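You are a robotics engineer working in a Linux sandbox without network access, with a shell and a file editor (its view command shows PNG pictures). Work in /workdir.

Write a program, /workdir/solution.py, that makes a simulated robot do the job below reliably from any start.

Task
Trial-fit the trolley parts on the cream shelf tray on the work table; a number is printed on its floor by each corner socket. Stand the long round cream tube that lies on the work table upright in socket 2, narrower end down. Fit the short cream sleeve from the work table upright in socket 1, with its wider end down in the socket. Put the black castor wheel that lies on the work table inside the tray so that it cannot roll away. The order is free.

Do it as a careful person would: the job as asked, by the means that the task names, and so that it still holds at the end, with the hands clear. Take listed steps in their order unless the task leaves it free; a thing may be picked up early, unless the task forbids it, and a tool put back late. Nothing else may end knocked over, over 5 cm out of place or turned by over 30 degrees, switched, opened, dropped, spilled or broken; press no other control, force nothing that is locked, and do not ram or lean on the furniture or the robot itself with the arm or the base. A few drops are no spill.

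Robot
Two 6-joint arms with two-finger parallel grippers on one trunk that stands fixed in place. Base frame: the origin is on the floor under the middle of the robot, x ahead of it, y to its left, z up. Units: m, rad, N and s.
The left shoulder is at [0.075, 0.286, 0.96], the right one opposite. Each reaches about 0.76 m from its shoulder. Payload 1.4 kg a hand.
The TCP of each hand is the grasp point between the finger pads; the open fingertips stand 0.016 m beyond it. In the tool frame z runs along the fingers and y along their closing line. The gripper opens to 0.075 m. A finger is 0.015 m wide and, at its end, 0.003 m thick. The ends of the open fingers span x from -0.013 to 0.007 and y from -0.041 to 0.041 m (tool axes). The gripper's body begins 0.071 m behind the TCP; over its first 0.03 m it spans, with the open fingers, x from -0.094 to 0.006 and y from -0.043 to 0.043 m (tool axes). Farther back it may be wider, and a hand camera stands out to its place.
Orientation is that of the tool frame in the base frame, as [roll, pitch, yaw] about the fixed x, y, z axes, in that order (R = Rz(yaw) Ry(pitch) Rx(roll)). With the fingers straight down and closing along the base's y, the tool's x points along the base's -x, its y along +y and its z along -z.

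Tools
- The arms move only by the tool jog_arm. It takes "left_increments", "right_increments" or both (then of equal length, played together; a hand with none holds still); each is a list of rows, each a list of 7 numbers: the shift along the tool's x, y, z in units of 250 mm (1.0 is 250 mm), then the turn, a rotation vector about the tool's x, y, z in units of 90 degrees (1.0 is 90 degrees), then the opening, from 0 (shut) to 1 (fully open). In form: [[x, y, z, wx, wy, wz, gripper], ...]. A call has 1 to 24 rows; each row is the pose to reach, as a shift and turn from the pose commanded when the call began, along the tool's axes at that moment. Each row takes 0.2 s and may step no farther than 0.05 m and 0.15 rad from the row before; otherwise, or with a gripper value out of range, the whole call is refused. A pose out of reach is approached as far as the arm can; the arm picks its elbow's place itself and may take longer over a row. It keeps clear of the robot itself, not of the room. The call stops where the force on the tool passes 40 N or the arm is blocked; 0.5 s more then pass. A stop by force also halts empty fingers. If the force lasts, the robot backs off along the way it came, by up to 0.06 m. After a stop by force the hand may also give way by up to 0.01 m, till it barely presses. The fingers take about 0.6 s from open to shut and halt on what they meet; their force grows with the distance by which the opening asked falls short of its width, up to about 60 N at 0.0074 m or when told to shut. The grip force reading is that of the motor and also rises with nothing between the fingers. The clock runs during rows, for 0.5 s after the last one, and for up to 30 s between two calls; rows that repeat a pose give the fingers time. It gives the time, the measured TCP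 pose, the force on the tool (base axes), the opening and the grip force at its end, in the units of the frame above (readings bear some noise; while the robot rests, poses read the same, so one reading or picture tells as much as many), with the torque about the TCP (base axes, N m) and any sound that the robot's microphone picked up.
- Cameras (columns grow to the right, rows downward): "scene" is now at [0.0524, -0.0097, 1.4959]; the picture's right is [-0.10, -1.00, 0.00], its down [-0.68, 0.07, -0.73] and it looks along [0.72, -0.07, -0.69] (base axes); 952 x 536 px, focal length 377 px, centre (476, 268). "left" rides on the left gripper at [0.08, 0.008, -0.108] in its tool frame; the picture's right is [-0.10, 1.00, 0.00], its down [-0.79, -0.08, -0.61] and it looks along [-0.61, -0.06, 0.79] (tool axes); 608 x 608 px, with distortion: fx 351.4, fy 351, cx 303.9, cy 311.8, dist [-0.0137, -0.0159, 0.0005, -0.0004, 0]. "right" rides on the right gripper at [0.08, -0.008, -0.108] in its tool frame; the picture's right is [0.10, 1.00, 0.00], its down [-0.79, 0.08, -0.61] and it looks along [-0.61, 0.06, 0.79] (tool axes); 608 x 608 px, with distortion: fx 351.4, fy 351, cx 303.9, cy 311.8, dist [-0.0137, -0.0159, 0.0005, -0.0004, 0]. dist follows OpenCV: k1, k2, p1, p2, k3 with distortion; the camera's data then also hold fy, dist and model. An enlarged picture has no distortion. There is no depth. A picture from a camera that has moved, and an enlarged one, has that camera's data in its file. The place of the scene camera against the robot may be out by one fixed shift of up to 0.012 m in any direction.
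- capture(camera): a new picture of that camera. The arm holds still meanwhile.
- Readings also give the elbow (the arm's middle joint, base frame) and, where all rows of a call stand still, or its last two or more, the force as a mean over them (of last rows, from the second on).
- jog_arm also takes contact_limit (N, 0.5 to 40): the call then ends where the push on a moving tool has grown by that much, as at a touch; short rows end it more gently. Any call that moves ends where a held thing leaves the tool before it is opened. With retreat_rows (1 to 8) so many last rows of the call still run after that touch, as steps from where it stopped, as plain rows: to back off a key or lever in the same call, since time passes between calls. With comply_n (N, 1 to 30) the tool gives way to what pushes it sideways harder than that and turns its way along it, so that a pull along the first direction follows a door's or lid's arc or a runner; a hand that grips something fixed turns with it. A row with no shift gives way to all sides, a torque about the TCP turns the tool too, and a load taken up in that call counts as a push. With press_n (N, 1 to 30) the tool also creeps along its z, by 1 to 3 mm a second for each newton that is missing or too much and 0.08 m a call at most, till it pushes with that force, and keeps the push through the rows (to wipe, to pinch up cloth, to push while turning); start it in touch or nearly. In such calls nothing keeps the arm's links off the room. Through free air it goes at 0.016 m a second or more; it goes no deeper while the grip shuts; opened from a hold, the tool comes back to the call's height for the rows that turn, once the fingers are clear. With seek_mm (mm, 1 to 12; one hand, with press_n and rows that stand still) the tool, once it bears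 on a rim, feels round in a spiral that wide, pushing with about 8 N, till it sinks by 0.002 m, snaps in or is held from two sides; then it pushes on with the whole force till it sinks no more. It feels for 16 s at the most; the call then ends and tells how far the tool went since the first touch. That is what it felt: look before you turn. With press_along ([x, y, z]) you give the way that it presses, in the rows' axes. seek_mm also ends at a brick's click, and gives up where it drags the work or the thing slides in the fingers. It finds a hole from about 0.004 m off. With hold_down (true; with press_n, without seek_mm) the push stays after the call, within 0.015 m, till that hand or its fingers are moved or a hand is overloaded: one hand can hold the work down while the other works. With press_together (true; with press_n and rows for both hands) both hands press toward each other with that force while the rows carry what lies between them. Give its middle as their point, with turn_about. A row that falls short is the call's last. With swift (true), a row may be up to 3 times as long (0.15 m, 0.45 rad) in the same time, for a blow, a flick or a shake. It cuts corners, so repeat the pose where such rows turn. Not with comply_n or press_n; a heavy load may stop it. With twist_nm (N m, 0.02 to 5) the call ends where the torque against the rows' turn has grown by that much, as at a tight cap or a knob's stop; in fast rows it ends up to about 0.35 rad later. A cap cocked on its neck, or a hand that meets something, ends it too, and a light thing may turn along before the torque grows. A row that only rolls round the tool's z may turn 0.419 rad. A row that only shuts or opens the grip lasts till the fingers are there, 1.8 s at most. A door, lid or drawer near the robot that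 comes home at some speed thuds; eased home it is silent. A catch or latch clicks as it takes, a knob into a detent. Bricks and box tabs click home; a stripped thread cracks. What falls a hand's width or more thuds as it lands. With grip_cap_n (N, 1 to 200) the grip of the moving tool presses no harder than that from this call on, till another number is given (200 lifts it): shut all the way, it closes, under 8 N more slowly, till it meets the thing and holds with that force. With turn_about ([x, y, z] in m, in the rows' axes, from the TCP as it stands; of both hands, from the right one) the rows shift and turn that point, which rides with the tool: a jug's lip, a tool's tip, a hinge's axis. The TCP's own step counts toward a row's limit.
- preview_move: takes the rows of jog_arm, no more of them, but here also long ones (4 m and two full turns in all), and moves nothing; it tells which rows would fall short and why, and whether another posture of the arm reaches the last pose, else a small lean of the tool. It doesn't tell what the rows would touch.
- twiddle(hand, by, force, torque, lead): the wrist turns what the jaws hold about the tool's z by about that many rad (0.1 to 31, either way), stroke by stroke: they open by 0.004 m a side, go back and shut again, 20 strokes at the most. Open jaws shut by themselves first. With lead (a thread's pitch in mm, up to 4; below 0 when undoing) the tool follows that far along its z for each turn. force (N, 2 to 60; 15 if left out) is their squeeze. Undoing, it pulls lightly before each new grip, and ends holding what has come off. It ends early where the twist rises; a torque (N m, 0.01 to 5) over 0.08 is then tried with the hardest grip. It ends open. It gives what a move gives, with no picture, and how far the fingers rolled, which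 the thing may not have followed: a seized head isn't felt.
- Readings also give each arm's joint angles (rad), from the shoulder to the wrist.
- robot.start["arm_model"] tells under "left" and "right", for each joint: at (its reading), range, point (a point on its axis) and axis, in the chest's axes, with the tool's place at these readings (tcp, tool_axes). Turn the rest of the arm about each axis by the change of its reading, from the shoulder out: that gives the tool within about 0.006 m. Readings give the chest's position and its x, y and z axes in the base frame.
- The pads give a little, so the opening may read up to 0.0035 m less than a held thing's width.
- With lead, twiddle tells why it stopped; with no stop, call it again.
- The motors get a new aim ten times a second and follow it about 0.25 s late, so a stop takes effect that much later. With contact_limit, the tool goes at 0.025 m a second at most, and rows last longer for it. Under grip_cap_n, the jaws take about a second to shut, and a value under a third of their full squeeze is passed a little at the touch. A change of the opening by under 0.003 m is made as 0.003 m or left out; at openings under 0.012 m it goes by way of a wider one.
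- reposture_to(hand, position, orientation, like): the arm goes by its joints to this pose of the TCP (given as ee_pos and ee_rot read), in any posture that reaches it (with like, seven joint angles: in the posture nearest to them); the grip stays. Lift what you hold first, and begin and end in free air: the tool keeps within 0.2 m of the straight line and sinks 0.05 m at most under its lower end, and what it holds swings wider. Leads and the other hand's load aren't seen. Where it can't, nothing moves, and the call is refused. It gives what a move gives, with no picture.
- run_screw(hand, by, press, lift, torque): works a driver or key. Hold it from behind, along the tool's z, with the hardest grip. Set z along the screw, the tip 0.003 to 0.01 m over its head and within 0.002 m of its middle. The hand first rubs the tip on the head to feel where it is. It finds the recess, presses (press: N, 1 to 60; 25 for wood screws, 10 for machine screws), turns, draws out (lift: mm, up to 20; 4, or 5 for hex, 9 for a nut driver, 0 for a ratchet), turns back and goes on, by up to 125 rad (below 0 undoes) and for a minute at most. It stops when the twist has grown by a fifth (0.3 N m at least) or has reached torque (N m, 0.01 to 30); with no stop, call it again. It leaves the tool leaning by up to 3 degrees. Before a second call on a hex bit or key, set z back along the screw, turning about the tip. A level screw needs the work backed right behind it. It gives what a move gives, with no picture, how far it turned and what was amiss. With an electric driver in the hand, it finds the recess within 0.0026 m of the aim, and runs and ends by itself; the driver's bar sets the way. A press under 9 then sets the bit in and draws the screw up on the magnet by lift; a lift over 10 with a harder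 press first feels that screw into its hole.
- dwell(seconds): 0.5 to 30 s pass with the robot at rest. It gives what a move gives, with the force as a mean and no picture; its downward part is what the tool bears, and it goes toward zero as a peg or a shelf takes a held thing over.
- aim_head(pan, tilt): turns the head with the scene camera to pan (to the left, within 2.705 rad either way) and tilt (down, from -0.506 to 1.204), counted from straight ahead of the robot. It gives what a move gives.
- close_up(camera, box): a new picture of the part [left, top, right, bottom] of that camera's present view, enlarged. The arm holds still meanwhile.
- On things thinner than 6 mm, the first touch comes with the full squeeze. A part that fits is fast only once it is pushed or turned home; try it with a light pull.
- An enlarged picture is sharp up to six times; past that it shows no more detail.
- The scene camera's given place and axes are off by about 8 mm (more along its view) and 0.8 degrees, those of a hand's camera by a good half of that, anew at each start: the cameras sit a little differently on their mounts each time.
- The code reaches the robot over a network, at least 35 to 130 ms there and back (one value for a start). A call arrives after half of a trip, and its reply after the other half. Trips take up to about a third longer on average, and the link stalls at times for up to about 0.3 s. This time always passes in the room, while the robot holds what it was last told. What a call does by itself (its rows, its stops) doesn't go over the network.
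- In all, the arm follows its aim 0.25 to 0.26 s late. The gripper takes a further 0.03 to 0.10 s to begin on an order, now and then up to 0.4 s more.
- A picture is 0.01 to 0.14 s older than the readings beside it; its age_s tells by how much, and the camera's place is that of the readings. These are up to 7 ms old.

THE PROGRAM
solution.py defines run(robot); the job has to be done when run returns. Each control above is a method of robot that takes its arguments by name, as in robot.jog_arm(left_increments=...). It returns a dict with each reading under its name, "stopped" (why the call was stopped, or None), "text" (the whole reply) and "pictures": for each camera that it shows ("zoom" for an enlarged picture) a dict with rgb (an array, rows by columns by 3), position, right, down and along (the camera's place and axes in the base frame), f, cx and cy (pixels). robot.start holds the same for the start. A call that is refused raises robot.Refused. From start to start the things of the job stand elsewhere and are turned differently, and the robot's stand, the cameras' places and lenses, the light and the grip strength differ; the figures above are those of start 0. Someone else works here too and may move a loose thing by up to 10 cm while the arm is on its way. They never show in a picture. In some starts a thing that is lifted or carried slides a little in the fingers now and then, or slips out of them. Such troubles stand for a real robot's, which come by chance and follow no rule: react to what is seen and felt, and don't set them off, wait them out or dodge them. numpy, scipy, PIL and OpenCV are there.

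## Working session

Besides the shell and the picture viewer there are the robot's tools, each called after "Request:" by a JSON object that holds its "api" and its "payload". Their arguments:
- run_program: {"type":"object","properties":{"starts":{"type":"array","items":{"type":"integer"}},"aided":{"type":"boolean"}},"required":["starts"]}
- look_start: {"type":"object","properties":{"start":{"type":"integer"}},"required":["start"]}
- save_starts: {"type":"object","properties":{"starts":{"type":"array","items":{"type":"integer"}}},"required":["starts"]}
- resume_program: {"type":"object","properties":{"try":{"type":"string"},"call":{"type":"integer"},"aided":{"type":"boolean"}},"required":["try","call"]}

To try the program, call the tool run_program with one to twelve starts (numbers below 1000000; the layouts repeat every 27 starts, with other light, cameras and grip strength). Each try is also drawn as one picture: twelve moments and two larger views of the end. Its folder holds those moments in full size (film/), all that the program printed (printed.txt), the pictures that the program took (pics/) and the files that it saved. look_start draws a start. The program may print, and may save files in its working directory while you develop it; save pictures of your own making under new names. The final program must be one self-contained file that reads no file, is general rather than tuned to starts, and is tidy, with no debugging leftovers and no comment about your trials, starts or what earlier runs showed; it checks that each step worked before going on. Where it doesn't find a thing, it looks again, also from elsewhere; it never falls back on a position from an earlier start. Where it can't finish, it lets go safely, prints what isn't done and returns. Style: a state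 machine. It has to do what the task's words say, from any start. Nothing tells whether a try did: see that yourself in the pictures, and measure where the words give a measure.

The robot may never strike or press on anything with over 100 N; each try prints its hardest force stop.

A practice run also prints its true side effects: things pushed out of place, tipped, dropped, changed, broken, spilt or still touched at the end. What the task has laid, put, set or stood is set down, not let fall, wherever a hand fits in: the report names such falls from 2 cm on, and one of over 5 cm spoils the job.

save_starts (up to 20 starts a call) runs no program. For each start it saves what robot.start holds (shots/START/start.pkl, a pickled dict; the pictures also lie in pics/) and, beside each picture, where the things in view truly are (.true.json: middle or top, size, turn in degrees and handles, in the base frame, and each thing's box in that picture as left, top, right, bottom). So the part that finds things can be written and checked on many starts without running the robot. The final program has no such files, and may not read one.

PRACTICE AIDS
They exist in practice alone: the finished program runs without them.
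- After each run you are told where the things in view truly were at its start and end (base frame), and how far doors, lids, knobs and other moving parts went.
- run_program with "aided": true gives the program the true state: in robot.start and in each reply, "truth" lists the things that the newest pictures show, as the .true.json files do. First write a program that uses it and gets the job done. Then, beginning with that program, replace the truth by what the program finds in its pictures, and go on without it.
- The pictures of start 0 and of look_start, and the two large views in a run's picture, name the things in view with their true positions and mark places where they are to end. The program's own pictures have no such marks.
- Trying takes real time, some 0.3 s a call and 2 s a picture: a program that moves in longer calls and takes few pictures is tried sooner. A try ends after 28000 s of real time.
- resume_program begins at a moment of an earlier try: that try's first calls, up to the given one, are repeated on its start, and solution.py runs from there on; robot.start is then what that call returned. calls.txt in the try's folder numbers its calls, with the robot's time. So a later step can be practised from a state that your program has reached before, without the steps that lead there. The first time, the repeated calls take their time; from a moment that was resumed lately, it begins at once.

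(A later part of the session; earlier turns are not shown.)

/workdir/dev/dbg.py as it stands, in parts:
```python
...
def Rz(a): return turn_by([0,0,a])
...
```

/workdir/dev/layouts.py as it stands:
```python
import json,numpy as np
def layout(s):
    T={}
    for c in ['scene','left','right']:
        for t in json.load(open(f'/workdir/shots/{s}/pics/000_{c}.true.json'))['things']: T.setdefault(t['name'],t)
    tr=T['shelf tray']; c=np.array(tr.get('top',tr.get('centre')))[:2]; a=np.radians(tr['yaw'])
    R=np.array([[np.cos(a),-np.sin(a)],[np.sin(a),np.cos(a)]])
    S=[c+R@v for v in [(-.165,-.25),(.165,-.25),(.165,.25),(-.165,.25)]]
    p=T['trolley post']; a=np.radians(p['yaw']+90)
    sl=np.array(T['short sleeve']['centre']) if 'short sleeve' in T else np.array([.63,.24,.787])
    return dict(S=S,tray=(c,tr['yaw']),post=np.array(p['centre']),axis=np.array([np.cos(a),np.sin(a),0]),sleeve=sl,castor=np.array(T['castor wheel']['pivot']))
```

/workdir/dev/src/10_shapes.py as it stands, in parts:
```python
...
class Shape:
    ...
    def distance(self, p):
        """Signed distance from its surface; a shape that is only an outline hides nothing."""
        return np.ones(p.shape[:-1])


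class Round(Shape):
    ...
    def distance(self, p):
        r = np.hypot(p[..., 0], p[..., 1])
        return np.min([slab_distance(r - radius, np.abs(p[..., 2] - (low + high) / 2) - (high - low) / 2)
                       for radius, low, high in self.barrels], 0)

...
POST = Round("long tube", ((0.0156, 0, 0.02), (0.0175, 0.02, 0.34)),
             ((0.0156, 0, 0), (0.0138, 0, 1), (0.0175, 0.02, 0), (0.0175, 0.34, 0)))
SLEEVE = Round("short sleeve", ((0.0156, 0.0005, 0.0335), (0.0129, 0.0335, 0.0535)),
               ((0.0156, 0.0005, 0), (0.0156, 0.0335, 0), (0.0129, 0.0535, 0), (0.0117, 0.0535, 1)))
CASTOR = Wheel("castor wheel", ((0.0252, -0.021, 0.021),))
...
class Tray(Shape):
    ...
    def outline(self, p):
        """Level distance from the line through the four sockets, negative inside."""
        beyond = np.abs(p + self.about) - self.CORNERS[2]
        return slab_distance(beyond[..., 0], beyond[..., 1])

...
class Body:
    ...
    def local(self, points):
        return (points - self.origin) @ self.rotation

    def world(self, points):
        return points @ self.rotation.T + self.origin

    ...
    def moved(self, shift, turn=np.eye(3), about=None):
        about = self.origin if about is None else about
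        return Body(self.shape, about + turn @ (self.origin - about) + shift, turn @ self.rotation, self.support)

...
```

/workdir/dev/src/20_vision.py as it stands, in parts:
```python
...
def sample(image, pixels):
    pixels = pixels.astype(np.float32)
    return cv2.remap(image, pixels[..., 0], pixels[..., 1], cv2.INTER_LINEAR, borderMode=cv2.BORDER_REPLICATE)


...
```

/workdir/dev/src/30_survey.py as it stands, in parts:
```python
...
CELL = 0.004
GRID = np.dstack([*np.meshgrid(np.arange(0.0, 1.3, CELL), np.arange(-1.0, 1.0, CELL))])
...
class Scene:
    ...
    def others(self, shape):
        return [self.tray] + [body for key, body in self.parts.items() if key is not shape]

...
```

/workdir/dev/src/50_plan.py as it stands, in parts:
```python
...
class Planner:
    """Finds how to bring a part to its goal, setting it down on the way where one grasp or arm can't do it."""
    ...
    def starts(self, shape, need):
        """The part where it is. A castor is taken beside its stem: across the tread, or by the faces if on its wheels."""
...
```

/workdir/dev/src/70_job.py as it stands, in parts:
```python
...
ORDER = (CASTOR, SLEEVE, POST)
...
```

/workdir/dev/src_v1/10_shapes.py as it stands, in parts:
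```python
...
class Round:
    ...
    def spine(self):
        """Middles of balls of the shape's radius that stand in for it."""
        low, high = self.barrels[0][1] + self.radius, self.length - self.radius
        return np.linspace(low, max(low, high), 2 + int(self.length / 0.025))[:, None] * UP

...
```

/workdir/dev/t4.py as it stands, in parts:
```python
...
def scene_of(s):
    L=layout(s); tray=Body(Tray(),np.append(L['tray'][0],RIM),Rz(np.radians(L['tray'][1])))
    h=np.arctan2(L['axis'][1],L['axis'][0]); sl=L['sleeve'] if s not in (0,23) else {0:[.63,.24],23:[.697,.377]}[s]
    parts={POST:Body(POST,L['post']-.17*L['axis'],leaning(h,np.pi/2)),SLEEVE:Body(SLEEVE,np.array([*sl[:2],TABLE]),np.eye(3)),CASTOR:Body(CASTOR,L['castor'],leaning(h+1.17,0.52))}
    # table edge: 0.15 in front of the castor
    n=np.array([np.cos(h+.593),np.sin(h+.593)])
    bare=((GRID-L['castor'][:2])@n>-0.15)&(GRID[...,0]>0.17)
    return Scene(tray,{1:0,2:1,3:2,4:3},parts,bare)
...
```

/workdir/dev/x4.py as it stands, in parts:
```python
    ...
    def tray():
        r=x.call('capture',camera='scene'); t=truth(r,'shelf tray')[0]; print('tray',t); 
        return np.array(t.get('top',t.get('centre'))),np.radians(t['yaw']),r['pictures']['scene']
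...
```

```bash
cd /workdir && cat dev/src/60_arm.py
```

```text
# ---------------------------------------------------------------- moving and looking with one arm

MOST_SKEW = 0.22
RUN_UPS = (0.04, 0.03, 0.02)
LEAST_SLACK = 0.014


class Trouble(Exception):
    """A step didn't go as planned."""


class Blocked(Trouble):
    """Something stopped the arm."""


class Arm:
    """One arm. Its hand is turned from its readings by `skew`, which is learnt from things of known direction."""

    def __init__(self, robot, linkage):
        self.robot, self.linkage, self.name = robot, linkage, linkage.name
        self.readings = robot.start
        self.skew = np.eye(3)
        self.opening = self.width
        self.held = None  # the part in the fingers, in the tool frame
        self.height_error = 0.0  # how much higher than the survey the readings had it when it was picked up
        picture = robot.start["pictures"][self.name]
        self.camera = View(picture).camera.inside(self.reading)
        self.calibrated, self.last_view = False, None
        self.calibrate(picture)

    @property
    def width(self):
        return self.readings[f"{self.name}_width"]

    @property
    def reading(self):
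        turn = Rotation.from_euler("xyz", self.readings[f"{self.name}_ee_rot"])
        return pose(self.readings[f"{self.name}_ee_pos"], turn.as_matrix())

    @property
    def tool(self):
        return pose(np.zeros(3), self.skew).carried_by(self.reading)

    def as_read(self, tool):
        return pose(tool.origin, tool.rotation @ self.skew.T)

    def slack(self, tool):
        return self.linkage.solve(tool.origin, self.as_read(tool).rotation)[1]

    def calibrate(self, picture):
        """Find the camera's true place on the hand from the outline of the open fingers."""
        view = View(picture)
        view.shift_frame(view.camera, self.camera)
        guesses = [Body(Fingers(self.width), d * view.axes[2], np.eye(3)) for d in (0, -0.007, 0.007, -0.014, 0.014)]
        fingers = best_of([locate([view], guesses, 0.018, 0.006, 0.006, tries=3, grain=0.001)], 0.65)
        if fingers:
            self.camera, self.calibrated = self.camera.inside(fingers), True
        log("calib", self.name, fingers and (mm(fingers.origin), round(fingers.quality, 2)))  #DBG

    def follow(self, poses):
        """Pass through poses, given as the readings would show them."""
        start = self.reading
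        grip = float(np.clip(self.opening / FULL_GAP, 0, 1))
        for first in range(0, len(poses), 24):
            steps = [place.inside(start) for place in poses[first:first + 24]]
            rows = [[*(step.origin / 0.25).tolist(), *(turn_vector(step.rotation) * 2 / np.pi).tolist(), grip]
                    for step in steps]
            self.readings = self.robot.jog_arm(**{f"{self.name}_increments": rows})
            log("   jog", len(rows), mm(poses[first + len(steps) - 1].origin - start.origin), "miss", mm(self.reading.origin - poses[first + len(steps) - 1].origin), self.readings[self.name + "_contact_force"], lvl=2)  #DBG
            if self.held and self.width < self.held.shape.radius:
                shape, self.held = self.held.shape, None
                raise Trouble(f"the {shape.name} left the fingers")
            if self.readings["stopped"]:
                raise Blocked(f"the {self.name} arm was stopped: {self.readings['stopped']}")
            start = poses[first + len(steps) - 1]
            if "out of reach" in self.readings["text"]: log("SHORT", self.readings["text"].split("out of reach")[1][:200].split("\n")[0])  #DBG
            if norm(self.reading.origin - start.origin) > 0.05:
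                raise Trouble(f"the {self.name} hand fell short of its way")

    def line_to(self, tool, pace=0.012):
        start, end = self.reading, self.as_read(tool)
        count = int(max(norm(end.origin - start.origin) / pace, norm(start.turn_to(end)) / 0.06)) + 1
        return [start.toward(end, share) for share in (*(np.arange(1, count + 1) / count), 1.0)]

    def glide(self, tool, pace=0.012):
        """Go straight to a pose and come to rest."""
        self.follow(self.line_to(tool, pace))

    def come_down(self, tool, beyond=0.0):
        """Reach a pose, or go `beyond` it, in one descent, which takes up the joints' friction alike each time."""
        rise = next((h for h in RUN_UPS if self.slack(tool.moved(h * UP)) > LEAST_SLACK), RUN_UPS[-1])
        heights = [*np.linspace(rise, -beyond, round((rise + beyond) / 0.005) + 1)[1:], -beyond]
        self.follow(self.line_to(tool.moved(rise * UP)) + [self.as_read(tool.moved(h * UP)) for h in heights])

    def lower(self, depth, most_lag):
        """Go down by `depth`, or until the hand lags too far behind its orders. Returns that lag."""
        top, gone, lag = self.tool.origin[2], 0.0, 0.0
        while gone < depth - 0.0025 and lag < most_lag:
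            step, before = min(depth - gone, 0.008), gone
            self.shift(-step * UP, 0.003)
            gone = top - self.tool.origin[2]
            lag = max(lag + step - (gone - before), 0)
            log("   lower", mm([depth, gone, lag]), lvl=2)  #DBG
        return lag

    def press(self, force):
        """Push straight down and ease off. Each joint is sent as far past its place as that force bends it back."""
        here = self.reading
        joints = self.linkage.solve(here.origin, here.rotation)[0]
        levers = (self.linkage.forward(joints + 1e-5 * np.eye(6))[0] - here.origin)[:, 2] / 1e-5
        shares = np.concatenate([np.arange(1, 11) / 10, [1, 1, 1], np.arange(9, -1, -1) / 10, [0]])
        tcp, axes, _ = self.linkage.forward(joints - shares[:, None] * force * levers / JOINT_STIFFNESS)
        tcp[-2:] -= 0.004 * UP
        self.follow([pose(*frame) for frame in zip(tcp, axes)])

    def settle(self, tool, within=0.003, pace=0.012):
        """Glide to a pose and make up for what the soft joints leave. Corrections that only press are taken back."""
        self.glide(tool, pace)
        misses = [tool.origin - self.tool.origin]
        while norm(misses[-1]) > within and len(misses) < 3:
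            self.glide(tool, pace)
            misses.append(tool.origin - self.tool.origin)
        if len(misses) == 3 and norm(misses[2] - misses[0]) < 0.3 * norm(misses[0]):
            self.shift(-misses[0] - misses[1])

    def shift(self, by, pace=0.012):
        self.glide(self.tool.moved(by), pace)

    def travel(self, tool, obstacles):
        held = self.held and self.held.carried_by(pose(np.zeros(3), self.skew))
        way = route(self.linkage, self.reading, self.as_read(tool), max(self.width, self.opening), obstacles, held)
        if way is None:
            raise Trouble(f"the {self.name} arm has no clear way")
        self.follow(way)

    def set_opening(self, opening):
        self.opening = opening
        self.follow([self.reading])

    def look(self):
        picture = self.robot.capture(camera=self.name)["pictures"][self.name]
        if not self.calibrated and self.opening > 0:
            self.calibrate(picture)
        self.last_view = HandView(picture, self.camera, self.width)
        return self.last_view

    def look_closely(self, view, place):
        """An enlarged picture around a place in the base frame."""
        point = self.tool.local(place)
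        half = 0.03 * view.pixels_per_metre(point)
        middle = np.clip(view.project(point), half, view.size - half - 1)
        reply = self.robot.close_up(camera=self.name, box=[int(v) for v in (*(middle - half), *(middle + half))])
        return HandView(reply["pictures"]["zoom"], self.camera, self.width)

    def sight(self, view, body, reach, blockers=(), close=None):
        """Find a thing whose direction is known near where it is expected, and learn the skew from it."""
        tool = self.tool
        expected = body.inside(tool)
        blockers = [self.held] * bool(self.held) + [other.inside(tool) for other in blockers]
        wide = reach > 0.02
        across = np.linalg.svd(expected.axis[None])[2][1:]
        turns = [turn_by(np.array(pair) @ across) for pair in itertools.product((0, -0.08, 0.08)[:1 + 2 * wide], repeat=2)]
        about = expected.world(np.clip(expected.local(np.zeros(3))[2], 0, getattr(body.shape, "length", 0)) * UP)
        guesses = [expected.moved(depth * reach * unit(about - view.eye), turn, about)
                   for turn in turns for depth in (0, -0.25, 0.25, -0.5, 0.5)]
        found = locate([view], guesses, reach, 0.01, 0.06, blockers, tries=12 if wide else 3)
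        snap(view, [found], blockers)  #DBG
        log("  sight", type(body.shape).__name__, found and (round(found.quality, 2), mm(found.origin - expected.origin), deg(np.cross(expected.axis, found.axis))))  #DBG
        if not found or found.quality < SEEN - 0.05:
            return None
        if close:
            found = sharpened([close], found, blockers)
            snap(close, [found], blockers)  #DBG
        skew = self.skew @ turn_onto(found.axis, expected.axis)
        if norm(turn_vector(skew)) > MOST_SKEW:
            return None
        if body.shape is not CASTOR:
            self.skew = skew
        return Body(body.shape, self.tool.world(found.origin), body.rotation, found.support)

    def sight_wall(self, wall):
        """Find the tray's wall under the fingers, and learn from it how far the hand is turned about them."""
        view, expected = self.look(), wall.inside(self.tool)
        guesses = [expected.moved([0, aside, 0], turn_about(2, angle))
                   for aside in np.arange(-4, 5) * 0.008 for angle in np.arange(-5, 6) * 0.03]
        found = best_of([locate([view], guesses, 0.005, (0.003, 0.01, 0.003), (0.003, 0.003, 0.05))], SURE)
        snap(view, [found])  #DBG
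        if found:
            self.skew = self.skew @ turn_onto(found.axis, expected.axis)
        return found and found.carried_by(self.tool)

    def check_held(self, view, blockers=(), close=None):
        """Measure how a tube sits in the fingers, searching more widely if it has slid. False if it can't be made out."""
        blockers = [other.inside(self.tool) for other in blockers]
        slack = (0.005, 0.002, 0.005), (0.02, 0.06, 0.02)
        found = fit([view], self.held, *slack, blockers, WINDOWS[2:])
        if found.quality < SURE:
            guesses = [self.held.moved(0, turn_about(1, turn), np.zeros(3)) for turn in np.arange(-6, 7) * 0.07]
            found = best_of([found, locate([view], guesses, 0.03, *slack, blockers)])
        snap(view, [found], blockers)  #DBG
        log("  held", found and (round(found.quality, 2), mm(found.origin), deg(np.cross(self.held.axis, found.axis))), self.width)  #DBG
        if not found or found.quality < SEEN:
            return False
        self.held = sharpened([close, view], found, blockers) if close else found
        return True

    def share_in_view(self, body, tool):
        """How much of a thing's outline the camera would see from a tool pose, even if it lay a little elsewhere."""
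        view, near = self.last_view, body.inside(tool)
        shifts = 0.012 * np.vstack([np.eye(3), -np.eye(3)])
        return np.mean([len(visible_edges(view, near.moved(shift), [self.held])[0]) for shift in shifts])

    def depth_in(self, socket):
        """How deep the held tube is seen to stand in its socket, or None if that can't be made out."""
        view = self.look()
        close = self.look_closely(view, socket.origin)
        near = socket.inside(self.tool)
        _dump(view, close, near, self.held, true_depth(self.held.shape))  #DBG
        upright = self.held.moved(0, turn_onto(self.held.axis, near.axis), np.zeros(3))
        self.held = fit([close, view], upright, 0.002, 0.003, [near], WINDOWS[1:3] + FINE_WINDOWS)
        rotation = turn_onto(near.axis, self.held.axis) @ near.rotation
        guesses = [Body(socket.shape, self.held.world(depth * UP), rotation) for depth in np.arange(0.008, 0.022, 0.001)]
        found = best_of((fit([close], guess, 0.001, 0.03, [self.held], FINE_WINDOWS) for guess in guesses), 0.3)
        snap(close, [found], [self.held])  #DBG
        log("  depth", found and (round(found.quality, 2), mm(self.held.local(found.origin))), "by readings", mm(self.held.local(near.origin)), "true", true_depth(self.held.shape))  #DBG
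        mouth = found and self.held.local(found.origin)
        return mouth[2] if found and norm(mouth[:2]) < 0.003 else None

    def pose_for(self, target, hold):
        """The tool pose near `hold` on the target that puts the held part on the target."""
        axes = hold.carried_by(target).rotation
        axes = turn_onto(axes @ self.held.axis, target.axis) @ axes
        return pose(target.origin - axes @ self.held.origin, axes)
```

```bash
cd /workdir && cat dev/src/70_job.py
```

```text
# ---------------------------------------------------------------- the job

ORDER = (CASTOR, SLEEVE, POST)
HEAD_POSES = ((0.0, 0.92), (0.45, 1.05), (-0.45, 1.05), (0.0, 1.15))
SWINGS = (1.8, 0.9, 0.0)  # an arm rests at the first, and its camera searches from all
HOVER = 0.009  # a tube is lined up at this height over its socket
ENTRY_SHORT, ENTRY_LEANS = 0.002, (0.06, 0.04, 0.02, 0.0)
PUSHES = (22, 25, 28, 30)
MAX_ROUNDS = 36


class State(Enum):
    SURVEY = auto()
    SEARCH = auto()
    CHOOSE = auto()
    SLIDE_TRAY = auto()
    PICK = auto()
    CARRY_TO_SOCKET = auto()
    LINE_UP = auto()
    ENTER = auto()
    PUSH_HOME = auto()
    SET_DOWN = auto()
    RELEASE = auto()
    RECOVER = auto()
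    FINISH = auto()
    END = auto()


class Job:
    """The state machine. Each state is a method that returns the next state."""

    def __init__(self, robot):
        self.robot = robot
        self.arms = [Arm(robot, linkage) for linkage in LINKAGES]
        self.surveyor = Surveyor(robot)
        self.arm = self.scene = self.move = self.socket = self.troubled = None
        self.tray_home = None  # where the tray stood before the robot shifted it
        self.expected = {}  # where each part was last seen or put
        self.placed = set()  # the parts that were set down at their goals or pushed home
        self.failed_grasps = []
        self.attempts = dict.fromkeys(ORDER, 0)
        self.rounds = self.entries = self.slides_back = 0

    def run(self):
        state = State.SURVEY
        while state is not State.END:
            log("==", state.name)  #DBG
            try:
                state = getattr(self, state.name.lower())()
            except (Trouble, self.robot.Refused) as trouble:
                print(f"{state.name.lower()}: {trouble}")
                log("TROUBLE", trouble)  #DBG
                self.troubled = state
                self.rounds += 1
                state = State.RECOVER if self.rounds < MAX_ROUNDS + 6 or self.arm.held else State.FINISH

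    def obstacles(self, shape=None):
        if not self.scene:
            return [Body(Tray(), np.array([0.6, 0.0, RIM]), np.eye(3))]
        return [self.scene.tray] + [body for key, body in self.expected.items() if key is not shape]

    def is_at_goal(self, shape):
        part = self.scene.parts.get(shape)
        if not part:
            return False
        if shape is CASTOR:
            return Tray().outline(self.scene.tray.local(part.origin)) < -0.02 and part.origin[2] < FLOOR + 0.04
        off = part.origin - self.scene.socket(SOCKET_NUMBER[shape]).origin
        return norm(off[:2]) < 0.012 and off[2] < -0.006 and part.lean < 0.2

    def is_done(self, shape):
        return shape in self.placed and self.is_at_goal(shape)

    def swing(self, arm, swing):
        self.arm, perch = arm, arm.linkage.perch(swing)
        if norm(arm.reading.origin - perch.origin) > 0.05:
            arm.travel(perch, self.obstacles())

    def survey(self):
        """Swing the arms aside and find everything, from further head poses if need be."""
        self.rounds += 1
        for arm in self.arms:
            self.swing(arm, SWINGS[0])
        last = self.scene and replace(self.scene, parts=self.expected)
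        found, scene = {}, None
        for pan, tilt in HEAD_POSES:
            scene = self.surveyor.survey(pan, tilt, last) or scene
            found = {**scene.parts, **found} if scene else found
            if len(found) == len(ORDER):
                break
        if not scene:
            return State.FINISH
        if not last:
            self.tray_home = scene.tray
        elif norm(scene.tray.origin - last.tray.origin) > 0.04:
            self.tray_home = self.tray_home.inside(last.tray).carried_by(scene.tray)  # someone else moved it
        self.scene = replace(scene, parts=found)
        self.expected = {**{shape: last.with_tray_at(scene.tray).parts[shape] for shape in self.placed}, **found}
        report(self)  #DBG
        return State.CHOOSE if len(found) == len(ORDER) else State.SEARCH

    def search(self):
        """Look from elsewhere, with the hands' cameras, for what the head didn't find."""
        for arm in self.arms:
            arm.skew = np.eye(3)
        for swing, arm in itertools.product(SWINGS, self.arms):
            if len(self.scene.parts) < len(ORDER):
                with contextlib.suppress(Trouble):
                    self.swing(arm, swing)
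                    self.scene.parts = self.surveyor.search(arm, self.scene)
                    self.expected.update(self.scene.parts)
                self.swing(arm, SWINGS[0])
        report(self)  #DBG
        return State.CHOOSE

    def choose(self):
        """Take the next part that can be moved. The tray is slid into reach where need be, and back in the end."""
        planner = Planner(self.scene, self.failed_grasps)
        waiting = [shape for shape in ORDER if shape in self.scene.parts and not self.is_done(shape)]
        waiting.sort(key=lambda shape: self.attempts[shape] // 6)
        for shape in waiting if self.rounds < MAX_ROUNDS else []:
            if shape is CASTOR or planner.can_fit(shape):
                self.move, state = planner.next_move(shape), State.PICK
            else:
                tubes = [shape] + [other for other in waiting if other not in (shape, CASTOR)]
                self.move, state = planner.slide_into_reach(tubes), State.SLIDE_TRAY
            if self.move:
                self.arm = self.arms[self.move.arm]
                self.attempts[shape] += 1
                log("move", shape.name, state.name, self.arm.name, GRASPS[shape][self.move.grasp].round(2), mm(self.move.target.origin), deg(self.move.part.turn_to(self.move.target)), self.move.fits)  #DBG
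                return state
        tray, home = self.scene.tray, self.tray_home
        if self.slides_back < 3 and (norm(tray.origin - home.origin) > 0.03 or norm(tray.turn_to(home)) > 0.2):
            self.slides_back += 1
            targets = [tray.toward(home, share) for share in (1, 0.7, 0.4)]
            moves = (planner.slide_to(target) for target in targets if planner.can_slide(target, 0.005))
            self.move = next(filter(None, moves), None)
            if self.move:
                self.arm = self.arms[self.move.arm]
                return State.SLIDE_TRAY
        return State.FINISH

    def slide_tray(self):
        """Pinch a wall of the tray squarely and slide it over the table."""
        arm, tray = self.arm, self.scene.tray
        pinch = self.move.hold_at_part.carried_by(tray)
        log("slide", arm.name, mm(self.move.target.origin - tray.origin), deg(tray.turn_to(self.move.target)), "at", mm(pinch.origin))  #DBG
        self.failed_grasps.append(pinch)
        arm.opening, arm.skew = TRAY_GAP, np.eye(3)
        arm.travel(pinch.moved(0.06 * UP), self.obstacles())
        arm.settle(pinch.moved(0.035 * UP))
        outward = unit(pinch.rotation[:, 1] * FLAT)
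        outward *= np.sign(outward @ (pinch.origin - tray.origin))
        wall = arm.sight_wall(Body(Wall(), pinch.origin, np.column_stack([UP, outward, np.cross(UP, outward)])))
        log("  wall", wall and (round(wall.quality, 2), mm(wall.origin - pinch.origin)), "skew", deg(turn_vector(arm.skew)))  #DBG
        if not wall:
            raise Trouble("the tray's wall isn't where it was seen")
        pinch = pinch.moved((wall.origin - pinch.origin) @ outward * outward)
        arm.settle(pinch)
        arm.set_opening(0.0)
        log("  pinched", arm.width, mm(arm.tool.origin - pinch.origin))  #DBG
        if not 0.01 < arm.width < 0.026:
            raise Trouble("the fingers missed the tray's wall")
        goal = arm.tool.inside(tray).carried_by(self.move.target)
        self.scene = self.scene.with_tray_at(self.move.target)
        self.expected.update(self.scene.parts)
        arm.settle(goal, 0.004, 0.005)
        log("  left", mm(goal.origin - arm.tool.origin), deg(arm.tool.turn_to(goal)), arm.readings[arm.name + "_contact_force"])  #DBG
        if norm(goal.origin - arm.tool.origin) < 0.015:
            self.failed_grasps.pop()
        arm.set_opening(TRAY_GAP)
        arm.shift(0.06 * UP)
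        return State.SURVEY

    def approach(self, grasp):
        """Close in on the part under the hand's camera. Returns how far it lies from where the survey had it."""
        arm, shape, tray = self.arm, self.move.part.shape, self.scene.tray
        surveyed, error, reach = self.scene.parts[shape], np.zeros(3), 0.04
        arm.travel(grasp.moved(-APPROACH * grasp.axis), self.obstacles())
        for standoff in (APPROACH, 0.035, 0.0):
            within = 0.003 + 0.1 * standoff
            for attempt in range(3):
                if standoff < APPROACH or attempt:
                    arm.settle(grasp.moved(error - standoff * grasp.axis), within)
                part = arm.sight(arm.look(), surveyed.moved(error), reach, [tray.moved(error)])
                if not part or norm(part.origin - surveyed.origin) > 0.05:
                    raise Trouble(f"the {shape.name} isn't where it was seen")
                error, reach = part.origin - surveyed.origin, 0.015
                off = norm(grasp.origin + error - standoff * grasp.axis - arm.tool.origin)
                log("  off", standoff, mm(grasp.moved(error - standoff * grasp.axis).inside(arm.tool).origin), deg(arm.tool.turn_to(grasp)))  #DBG
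                if off < within * (1 + attempt / 2):
                    break
        if off > 0.008:
            raise Trouble(f"the hand doesn't get to the {shape.name}")
        return error

    def pick(self):
        """Grip the part and lift it, unless it stands in its socket and only needs the push."""
        arm, shape = self.arm, self.move.part.shape
        arm.opening = grasp_gap(shape)
        grasp = self.move.hold_at_part.carried_by(self.move.part)
        self.placed.discard(shape)
        self.failed_grasps.append(grasp)
        balls = hand_balls(arm.opening)
        lowest = (grasp.world(balls[:, :3])[:, 2] - balls[:, 3]).min()
        error = self.approach(grasp.moved(max(ground_under(self.scene.tray, grasp.origin) + 0.004 - lowest, 0) * UP))
        before = self.move.part.moved(error).inside(arm.tool)
        arm.set_opening(0.0)
        if not 2 * shape.radius - 0.011 < arm.width < 2 * shape.radius + 0.007:
            raise Trouble(f"the fingers missed the {shape.name}")
        arm.held = before.moved(-before.world(self.move.hold_at_part.origin)[1] * np.eye(3)[1])
        arm.height_error = error[2]
        self.expected.pop(shape)
        if shape is not CASTOR and self.is_at_goal(shape):
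            self.socket = self.scene.socket(SOCKET_NUMBER[shape]).moved(error)
            return State.PUSH_HOME
        arm.shift(LIFT * UP)
        self.failed_grasps.pop()
        if shape is not CASTOR:
            arm.check_held(arm.look())
        return State.CARRY_TO_SOCKET if self.move.fits else State.SET_DOWN

    def over_socket(self, height, back=0.0):
        tool = self.arm.pose_for(seated(self.arm.held.shape, self.socket, -height), self.move.hold_at_target)
        return tool.moved(-back * unit(tool.axis * FLAT))

    def foot_from_socket(self):
        return self.arm.held.carried_by(self.arm.tool).origin - self.socket.origin

    def is_in_socket(self):
        foot = self.foot_from_socket()
        return foot[2] < -0.005 and norm(foot[:2]) < 0.015

    def outward(self):
        return unit((self.socket.origin - self.arm.linkage.base) * FLAT)

    def entry_pose(self, height):
        """The tube leans away from the shoulder with its foot a little short, since a push slides the foot outward."""
        outward, foot = self.outward(), self.socket.origin + height * UP
        tools = [self.over_socket(height).moved(-ENTRY_SHORT * outward, turn_by(lean * np.cross(UP, outward)), foot)
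                 for lean in ENTRY_LEANS]
        return next((tool for tool in tools if self.arm.slack(tool.moved(RUN_UPS[1] * UP)) > LEAST_SLACK), tools[-1])

    def measure(self, reach):
        """See the tube and its socket in one picture."""
        arm, view = self.arm, self.arm.look()
        shape = arm.held.shape
        close = arm.look_closely(view, self.socket.origin + HOVER / 2 * UP) if reach < 0.02 else None
        if not arm.check_held(view, [self.socket], close):
            raise Trouble(f"the {shape.name} can't be made out in the fingers")
        socket = arm.sight(view, self.socket, reach, close=close)
        if not socket or norm(socket.origin - self.scene.socket(SOCKET_NUMBER[shape]).origin) > 0.05:
            raise Trouble("the socket isn't where it was seen")
        self.socket = socket
        log("  miss rtz", mm(np.array([self.outward(), np.cross(UP, self.outward()), UP]) @ self.foot_from_socket()), deg(np.cross(UP, arm.held.carried_by(arm.tool).axis)), "skew", deg(turn_vector(arm.skew)), arm.readings[arm.name + "_contact_force"])  #DBG

    def carry_to_socket(self):
        """Bring the tube upright before its socket and find that with the hand's camera."""
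        arm, shape = self.arm, self.arm.held.shape
        self.socket, self.entries = self.scene.socket(SOCKET_NUMBER[shape]), 0
        self.check_hold()
        spots = [self.over_socket(height, back) for height in (0.032, 0.042) for back in (0, 0.025, 0.05)]
        log("  spots", [(round(arm.share_in_view(self.socket, tool)), round(1000 * arm.slack(tool.moved(0.018 * UP)))) for tool in spots])  #DBG
        spot = max(spots, key=lambda tool: (min(arm.slack(tool.moved(0.018 * UP)), LEAST_SLACK),
                                            arm.share_in_view(self.socket, tool)))
        arm.travel(spot.moved(0.018 * UP), self.obstacles(shape))
        arm.settle(spot, 0.006)
        self.measure(0.04)
        return State.LINE_UP

    def check_hold(self):
        """The tube may have slid in the fingers, so that the hand couldn't take it all the way in."""
        arm, shape = self.arm, self.arm.held.shape
        socket = self.scene.socket(SOCKET_NUMBER[shape])
        tool = arm.pose_for(seated(shape, socket), self.move.hold_at_target)
        room = hand_room(tool.origin, tool.rotation, arm.width, self.obstacles(shape))
        log("  hold", mm([arm.slack(tool), room]), mm(tool.origin - socket.origin))  #DBG
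        if arm.slack(tool) < 0.008 or room < -0.003 or tool.origin[2] > RIM + 0.06:
            raise Trouble(f"the {shape.name} doesn't sit right in the fingers")

    def line_up(self):
        """Come down over the socket again and again, until the tube ends up where it is meant to."""
        for attempt in range(8):
            self.arm.come_down(self.entry_pose(HOVER if attempt else 2 * HOVER))
            self.measure(0.012)
            miss = self.foot_from_socket() + ENTRY_SHORT * self.outward()
            along, across = miss @ self.outward(), miss @ np.cross(UP, self.outward())
            if attempt and max(abs(across), abs(along) / 3) < 0.0005 + 0.00015 * attempt and miss[2] > 0.002:
                break
        self.check_hold()
        return State.ENTER

    def enter(self):
        """Lower the tube into the socket and set it upright there; if it stays on the rim, line it up anew."""
        arm = self.arm
        arm.come_down(self.entry_pose(HOVER), HOVER + SNUG_DEPTH + 0.002)
        log("  entered rtz", mm(np.array([self.outward(), np.cross(UP, self.outward()), UP]) @ self.foot_from_socket()), true_depth(arm.held.shape), arm.readings[arm.name + "_contact_force"])  #DBG
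        if not self.is_in_socket():
            arm.lower(self.foot_from_socket()[2] + SNUG_DEPTH, 0.005)
            log("  entered rtz", mm(np.array([self.outward(), np.cross(UP, self.outward()), UP]) @ self.foot_from_socket()), true_depth(arm.held.shape), arm.readings[arm.name + "_contact_force"])  #DBG
        if self.is_in_socket():
            arm.glide(self.over_socket(-SNUG_DEPTH - 0.002), 0.003)
            log("  upright rtz", mm(np.array([self.outward(), np.cross(UP, self.outward()), UP]) @ self.foot_from_socket()), true_depth(arm.held.shape), arm.readings[arm.name + "_contact_force"])  #DBG
            return State.PUSH_HOME
        self.entries += 1
        if self.entries > 5:
            raise Trouble(f"the {arm.held.shape.name} doesn't go into its socket")
        arm.shift(0.03 * UP)
        return State.LINE_UP

    def push_home(self):
        """Push the tube down, harder each time, until it is seen at the bottom of the socket."""
        arm, shape, before = self.arm, self.arm.held.shape, 0.0
        arm.depth_in(self.socket)  #DBG
        for force in PUSHES:
            was = arm.tool  #DBG
            with contextlib.suppress(Blocked):
                arm.press(force)
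            log("  pushed", force, mm(arm.tool.origin - was.origin), deg(turn_vector(arm.tool.rotation @ was.rotation.T)), arm.readings[arm.name + "_contact_force"])  #DBG
            depth = arm.depth_in(self.socket) or -self.foot_from_socket()[2] - 0.001
            if depth > SOCKET_DEPTH - 0.0005 or SOCKET_DEPTH - 0.0015 < depth < before + 0.0003:
                break
            before = depth
        else:
            print(f"The {shape.name} is {depth * 1000:.0f} mm deep in its socket and goes no further.")
        self.placed.add(shape)
        return State.RELEASE

    def set_down(self):
        """Lower the part until the ground has taken it."""
        arm, shape = self.arm, self.arm.held.shape
        target = self.move.target.moved(arm.height_error * UP)
        arm.travel(arm.pose_for(target, self.move.hold_at_target).moved(LIFT * UP), self.obstacles(shape))
        if shape is not CASTOR:
            arm.check_held(arm.look())
        down = arm.pose_for(target, self.move.hold_at_target)
        arm.come_down(down.moved(0.015 * UP))
        log("  above", mm(arm.tool.origin - down.origin), arm.readings[arm.name + "_contact_force"])  #DBG
        lag = arm.lower(arm.tool.origin[2] - down.origin[2] + 0.007, 0.012)
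        arm.shift(lag * UP)
        log("  down", mm(arm.tool.origin - down.origin), arm.readings[arm.name + "_contact_force"])  #DBG
        if shape is CASTOR:
            self.placed.add(shape)
        return State.RELEASE

    def release(self):
        arm = self.arm
        shape, arm.held = arm.held.shape, None
        self.expected[shape] = self.move.target
        arm.look()  #DBG
        log("  release", shape.name, true_of(shape))  #DBG
        arm.set_opening(grasp_gap(shape))
        arm.look()  #DBG
        log("  released", true_of(shape))  #DBG
        arm.shift(-APPROACH * arm.tool.axis)
        return State.SURVEY

    def recover(self):
        """Set down what is still held, or leave it in its socket; else open the hand and take it out of the way."""
        arm = self.arm
        if not arm.held:
            arm.skew = np.eye(3)
            arm.set_opening(max(arm.opening, 0.06))
            if arm.tool.origin[2] < RIM + 0.08:
                arm.shift(0.05 * (UP - arm.tool.axis))
            return State.SURVEY
        if self.troubled in (State.ENTER, State.PUSH_HOME) and self.is_in_socket():
            return State.RELEASE
        if self.troubled in (State.SET_DOWN, State.RECOVER):
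            with contextlib.suppress(Blocked, self.robot.Refused):
                arm.lower(arm.tool.origin[2] - TABLE, 0.025)
            return State.RELEASE
        arm.shift(0.05 * UP)
        aside = Planner(self.scene).put_aside(self.move)
        self.move = aside or replace(self.move, target=self.move.part, hold_at_target=self.move.hold_at_part)
        return State.SET_DOWN

    def finish(self):
        if not self.scene:
            print("Not done: the tray wasn't found.")
            return State.END
        undone = [shape.name for shape in ORDER if not self.is_done(shape)]
        print(f"Not done: {', '.join(undone)}." if undone else "All three parts are in place.")
        return State.END


def run(robot):
    Job(robot).run()
```

```bash
cd /workdir && cat dev/devtail.py dev/t4.py dev/hh.py dev/dbg.py dev/lg.sh dev/st.py dev/build.sh dev/ed.py
```

```text
import time as _time, os as _os, traceback as _tb
_T={'truth':{}, 'n':0, 'calls':0,'t':0}
def mm(v): return (np.asarray(v)*1000).round(1).tolist()
def deg(v): return np.degrees(v).round(1).tolist()
def log(*a,lvl=1):
    with open('log.txt','a') as f: print(f"[{_T['calls']}]"+('' if lvl==1 else '.'),*a,file=f)
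def true_of(shape):
    t=_T['truth'].get({CASTOR:'castor wheel',SLEEVE:'short sleeve',POST:'trolley post'}[shape],{})
    return t.get('pivot',t.get('centre')),t.get('tilt',t.get('axis'))
def true_depth(shape):
    c,t=true_of(shape)
    return c and (round((RIM-c[2]+(0.17 if shape is POST else 0.0265))*1000,1),t,_T['truth'].get('shelf tray socket number %d'%SOCKET_NUMBER[shape],{}).get('top'))
def snap(view,bodies,blockers=()):
    im=cv2.resize(view.rgb[...,::-1].astype(np.uint8),None,fx=1.5,fy=1.5,interpolation=cv2.INTER_CUBIC)
    for b in bodies:
        if b:
            for p in visible_edges(view,b,blockers)[1]:
                cv2.circle(im,tuple(int(v) for v in np.round(((p+.5)*1.5-.5)*8)),6,(0,0,255),-1,cv2.LINE_AA,3)
    _os.makedirs('snap',exist_ok=True); _T['n']+=1
    cv2.imwrite(f"snap/{_T['calls']:03d}_{_T['n']%10}.jpg",im)
def report(job):
    sc=job.scene; T=_T['truth']
    log('tray',mm(sc.tray.origin),round(np.degrees(np.arctan2(sc.tray.rotation[1,0],sc.tray.rotation[0,0])),1),round(sc.tray.quality,2),sc.corners,"from home",mm(sc.tray.origin-job.tray_home.origin),deg(job.tray_home.turn_to(sc.tray)[2]),'true',T.get('shelf tray',{}).get('top'))
    for sh,nm in ((CASTOR,'castor wheel'),(SLEEVE,'short sleeve'),(POST,'trolley post')):
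        b=sc.parts.get(sh); t=T.get(nm,{})
        if not b: log('  ',nm,'NOT FOUND',t); continue
        c=b.world(sh.spine).mean(0); tc=t.get('pivot',t.get('centre'))
        log('  ',nm,mm(c),'q',round(b.quality,2),'lean',deg(b.lean),'head',deg(b.heading),'err',tc and mm(c-tc),t.get('tilt'),'DONE' if job.is_done(sh) else '', mm(b.origin-sc.socket(SOCKET_NUMBER[sh]).origin) if sh is not CASTOR else '')
class _R:
    def __init__(s,r): s._r=r; s.start=r.start; s.Refused=r.Refused
    def __getattr__(s,n):
        f=getattr(s._r,n)
        def g(**k):
            r=f(**k); _T['calls']+=1
            for t in r.get('truth',[]) or []: _T['truth'][t['name']]=t
            if r.get('stopped'): log('TEXT',r['text'][:600])
            return r
        return g
_run=run
def run(robot):
    try: _run(_R(robot))
    except Exception: print(_tb.format_exc()[-900:])
def _dump(view,close,near,held,truth):
    import pickle
    f=lambda v:dict(rgb=v.rgb.astype(np.uint8),position=v.eye,right=v.axes[0],down=v.axes[1],along=v.axes[2],f=v.focal[0],fy=v.focal[1],cx=v.centre[0]+.5,cy=v.centre[1]+.5,dist=v.dist,gap=v.gap)
    pickle.dump(dict(view=f(view),close=f(close),near=(near.origin,near.rotation,near.shape.corners[0]),held=(held.origin,held.rotation,held.shape.name),truth=truth),open(f"depth_{_T['calls']}.pkl",'wb'))
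from dbg import *
from layouts import layout
def scene_of(s):
    L=layout(s); tray=Body(Tray(),np.append(L['tray'][0],RIM),Rz(np.radians(L['tray'][1])))
    h=np.arctan2(L['axis'][1],L['axis'][0]); sl=L['sleeve'] if s not in (0,23) else {0:[.63,.24],23:[.697,.377]}[s]
    parts={POST:Body(POST,L['post']-.17*L['axis'],leaning(h,np.pi/2)),SLEEVE:Body(SLEEVE,np.array([*sl[:2],TABLE]),np.eye(3)),CASTOR:Body(CASTOR,L['castor'],leaning(h+1.17,0.52))}
    # table edge: 0.15 in front of the castor
    n=np.array([np.cos(h+.593),np.sin(h+.593)])
    bare=((GRID-L['castor'][:2])@n>-0.15)&(GRID[...,0]>0.17)
    return Scene(tray,{1:0,2:1,3:2,4:3},parts,bare)
if __name__=='__main__':
  for s in map(int,sys.argv[1:]):
    sc=scene_of(s); home=sc.tray; out=[]; t0=time.time()
    for shape in (CASTOR,SLEEVE,POST):
        P=Planner(sc)
        if shape is not CASTOR and not P.can_fit(shape):
            m=P.slide_into_reach([SLEEVE,POST][shape is POST:])
            if m is None: out.append('NOSHIFT'); continue
            out.append(f'TRAY{(m.target.origin-m.part.origin)[:2].round(2)}{np.degrees(m.part.turn_to(m.target)[2]):.0f}{"LR"[m.arm]}{m.hold_at_part.carried_by(m.part).origin[:2].round(2)}')
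            sc=sc.with_tray_at(m.target)
        for n in range(4):
            m=Planner(sc).next_move(shape)
            if m is None: out.append(shape.name[:2]+' NONE'); break
            G=GRASPS[shape][m.grasp]; a=m.hold_at_part.carried_by(m.part); b=m.hold_at_target.carried_by(m.target); L=LINKAGES[m.arm]
            ob=sc.others(shape); r1=route(L,L.perch(1.8),a.moved(-APPROACH*a.axis),.07,ob+[m.part]); r2=route(L,a.moved(LIFT*UP),b.moved(.05*UP if m.fits else LIFT*UP),.035,ob,m.part.inside(a)); r3=route(L,b.moved(-APPROACH*b.axis),L.perch(1.8),.06,ob+[m.target])
            out.append(f'{shape.name[:2]}:{"LR"[m.arm]}{G[0]*1000:.0f}/{np.degrees(G[2]):.0f}'+('' if m.fits else f'>{m.target.origin[:2].round(2)}{np.degrees(m.target.heading):.0f}{"T" if m.target.origin[2]-rest_height(shape,m.target.lean)>.765 else ""}')+'('+','.join(str(len(r)) if r else 'XXX' for r in (r1,r2,r3))+')')
            sc.parts[shape]=m.target
            if m.fits or (shape is CASTOR and sc.rides(m.target)): break
    if norm(home.origin-sc.tray.origin)>.03:
        m=Planner(sc).slide_to(home); out.append('BACK'+(f'{"LR"[m.arm]}{m.hold_at_part.carried_by(m.part).origin[:2].round(2)}' if m else 'XXX'))
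    print(s,' '.join(out).replace('0.','.'),f'{time.time()-t0:.0f}s',flush=True)
from dbg import *
import os,re
def hand(run,num,side):
    """picture, calibrated camera in tool, tool as read"""
    p=loadpic(f'/workdir/runs/{run}/pics/{num:03d}_{side}.png'); v=View(p)
    s=1 if side=='left' else -1
    R=np.array([[-.1*s,1,0],[-.79,-.08*s,-.61],[-.61,-.06*s,.79]]); u,_,vt=np.linalg.svd(R); R=u@vt
    cam=pose([.08,.008*s,-.108],R.T); toolR=v.axes.T@R; tool=pose(v.eye-toolR@cam.origin,toolR)
    v0=View(loadpic(f'/workdir/runs/{run}/pics/000_{side}.png')); v0.shift_frame(v0.camera,cam)
    g=[Body(Fingers(.075), d * v0.axes[2], np.eye(3)) for d in (0, -0.007, 0.007, -0.014, 0.014)]
    f=locate([v0], g, 0.018, 0.006, 0.006, tries=3, grain=0.001)
    return p,cam.inside(f),tool
def picnum(run,call):
    """number of the picture taken by a call"""
    calls=[l.split() for l in open(f'/workdir/runs/{run}/calls.txt')]
    k=sum(1 for c in calls[:call] if c[3] in('capture','close_up'))
    fs=[f for f in sorted(glob.glob(f'/workdir/runs/{run}/pics/*.png')) if not os.path.basename(f).startswith('000')]
    b=os.path.basename(fs[k-1])[:-4].split('_'); return int(b[0]),b[1]
import json,glob,cv2,numpy as np,pickle,sys,time
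exec(''.join(l for f in sorted(glob.glob('/workdir/dev/src/*.py')) for l in open(f) if '#DBG' not in l))
def loadpic(f):
    if not f.startswith('/'): f='/workdir/runs/'+f
    f=f.replace('.png','')
    d=json.load(open(f+'.json')); d['rgb']=cv2.imread(f+'.png')[...,::-1]; return d
def V(f): return View(loadpic(f))
def draw(view,bodies,blockers=(),scale=2,pad=15,size=None):
    allp=[visible_edges(view,b,blockers) for b in bodies if b is not None]
    P=np.vstack([a[1] for a in allp]+[np.zeros((0,2))])
    if len(P)==0: P=np.array([[0,0],view.size])
    lo=np.maximum(P.min(0)-pad,0).astype(int); hi=np.minimum(P.max(0)+pad,view.size).astype(int)
    if size: scale=size/max(hi-lo)
    im=cv2.resize(view.rgb[lo[1]:hi[1],lo[0]:hi[0],::-1].astype(np.uint8),None,fx=scale,fy=scale,interpolation=cv2.INTER_CUBIC)
    for a in allp:
        for p,n,s in zip(a[1],a[2],a[3]):
            q=(p-lo+0.5)*scale-0.5
            cv2.circle(im,tuple(int(v) for v in np.round(q*8)),8,(0,0,255) if s==0 else (255,0,0),-1,cv2.LINE_AA,3)
    return im
def sheet(ims,out,cols=4,labels=None):
    h=max(i.shape[0] for i in ims); w=max(i.shape[1] for i in ims); rows=(len(ims)+cols-1)//cols
    M=np.zeros((rows*h,cols*w,3),np.uint8)
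    for k,i in enumerate(ims):
        M[(k//cols)*h:(k//cols)*h+i.shape[0],(k%cols)*w:(k%cols)*w+i.shape[1]]=i
        if labels: cv2.putText(M,str(labels[k]),((k%cols)*w+3,(k//cols)*h+14),0,0.5,(0,255,255),1)
    cv2.imwrite(out,M)
def Rz(a): return turn_by([0,0,a])
def rnd(d): return {k:round(v,2) for k,v in d.items()}
np.set_printoptions(precision=4,suppress=True,linewidth=160)
#!/bin/bash
# lg.sh RUN PATTERN
grep -v '\]\.' /workdir/runs/$1/log.txt | grep -E "${2:-.}" | cut -c1-${3:-170}
import glob,re,sys
for f in sorted(sum((glob.glob(f'/workdir/runs/{p}_*/log.txt') for p in sys.argv[1:]),[])):
    L=open(f).read().split('\n'); out=[]; cur=None; sh='?'
    for l in L:
        m=re.search(r'move (\w+ \w+) PICK (\w+) \[([^\]]*)\]',l)
        if m: sh=m.group(1)[:2]+m.group(2)[0].upper()+str(round(float(m.group(3).split()[2])*57.3))
        if '== CARRY' in l: cur=dict(sh=sh,n=[],z=[],slack=None,push=[]); out.append(cur)
        if cur is None: continue
        if '== LINE_UP' in l: cur['n'].append(0)
        m=re.search(r'miss rtz \[([-\d.]+), ([-\d.]+), ([-\d.]+)\]',l)
        if m and cur['n']: cur['n'][-1]+=1; cur['z'].append(round(float(m.group(3))))
        m=re.search(r'hold \[([-\d.]+)',l)
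        if m: cur['slack']=float(m.group(1))
        m=re.search(r'depth (None|\(([\d.]+), \[[-\d.]+, [-\d.]+, ([-\d.]+)\]\)).*true (None|\(([-\d.]+))',l)
        if m: cur['push'].append(f'{m.group(3)}/{m.group(5)}')
    for c in out: print(f.split('/')[-2],c['sh'],'slack',c['slack'],'lineups',c['n'],'z',c['z'],'depth',' '.join(c['push'][1:]))
#!/bin/bash
# build.sh [final]
cd /workdir/dev
if [ "$1" = final ]; then cat src/*.py | grep -v '#DBG' > ../solution.py; else cat src/*.py devtail.py > ../solution.py; fi
python -m py_compile ../solution.py && wc -l ../solution.py
def sub(f,a,b):
    f='/workdir/dev/src/'+f; s=open(f).read(); assert s.count(a)==1,(f,s.count(a),a); open(f,'w').write(s.replace(a,b))
def block(f,a,b,new):
    f='/workdir/dev/src/'+f; s=open(f).read(); i=s.index(a); j=s.index(b,i+1) if b else len(s); open(f,'w').write(s[:i]+new+s[j:])
```

```bash
cd /workdir/dev && cat > t8.py <<'EOF'
from t4 import *
rng=np.random.default_rng(int(sys.argv[1]))
N=int(sys.argv[2])
def displaced(sc,shape):
    for _ in range(200):
        a=rng.uniform(0,2*np.pi); d=rng.uniform(.06,.10); b=sc.parts[shape]
        c=b.world(shape.spine).mean(0)
        nb=b.moved(d*np.array([np.cos(a),np.sin(a),0]),Rz(np.radians(rng.uniform(-15,15))),c)
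        sp=nb.world(shape.spine)
        if min(o.distance(sp).min()-o.shape.bulge*.5 for o in sc.others(shape))-shape.radius<0.012: continue
        if sc.tray.shape.outline(sc.tray.local(sp)).min()<0.02: continue
        P=Planner(sc)
        if sample(P.free,(sp[None,:,:2]-GRID[0,0])/CELL).min()<0.03: continue
        return nb
fails=[];tot={s:0 for s in ORDER}
for s in range(27):
    base=scene_of(s)
    for shape in (POST,SLEEVE,CASTOR):
        for k in range(N):
            nb=displaced(base,shape)
            if nb is None: continue
            sc=replace(base,parts={**base.parts,shape:nb}); tot[shape]+=1
            P=Planner(sc)
            if not np.isfinite(P.starts(shape,P.NEED_AT_WORST).cost).any():
                fails.append((s,shape.name,nb.origin,nb.rotation))
                print(s,shape.name,nb.world(shape.spine[[0,-1]])[:,:2].round(3).tolist(),flush=True)
print({k.name:v for k,v in tot.items()},len(fails))
pickle.dump(fails,open('/tmp/fails.pkl','wb'))
EOF
time python t8.py 1 12
```

```text
0 long tube [[0.613, -0.273], [0.869, -0.438]]
0 long tube [[0.606, -0.263], [0.855, -0.439]]
6 long tube [[0.643, -0.223], [0.845, -0.452]]
6 long tube [[0.625, -0.232], [0.831, -0.457]]
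6 long tube [[0.556, -0.345], [0.843, -0.449]]
6 long tube [[0.603, -0.17], [0.841, -0.36]]
6 short sleeve [[0.759, 0.42], [0.759, 0.42]]
14 long tube [[0.572, -0.117], [0.777, -0.342]]
18 castor wheel [[0.202, -0.378], [0.202, -0.378]]
23 long tube [[0.623, -0.197], [0.856, -0.394]]
23 short sleeve [[0.777, 0.405], [0.777, 0.405]]
23 short sleeve [[0.761, 0.399], [0.761, 0.399]]
24 long tube [[0.584, -0.11], [0.867, 0.005]]
{'castor wheel': 324, 'short sleeve': 324, 'long tube': 324} 13
real	0m4.914s
user	0m5.062s
sys	0m0.048s
```

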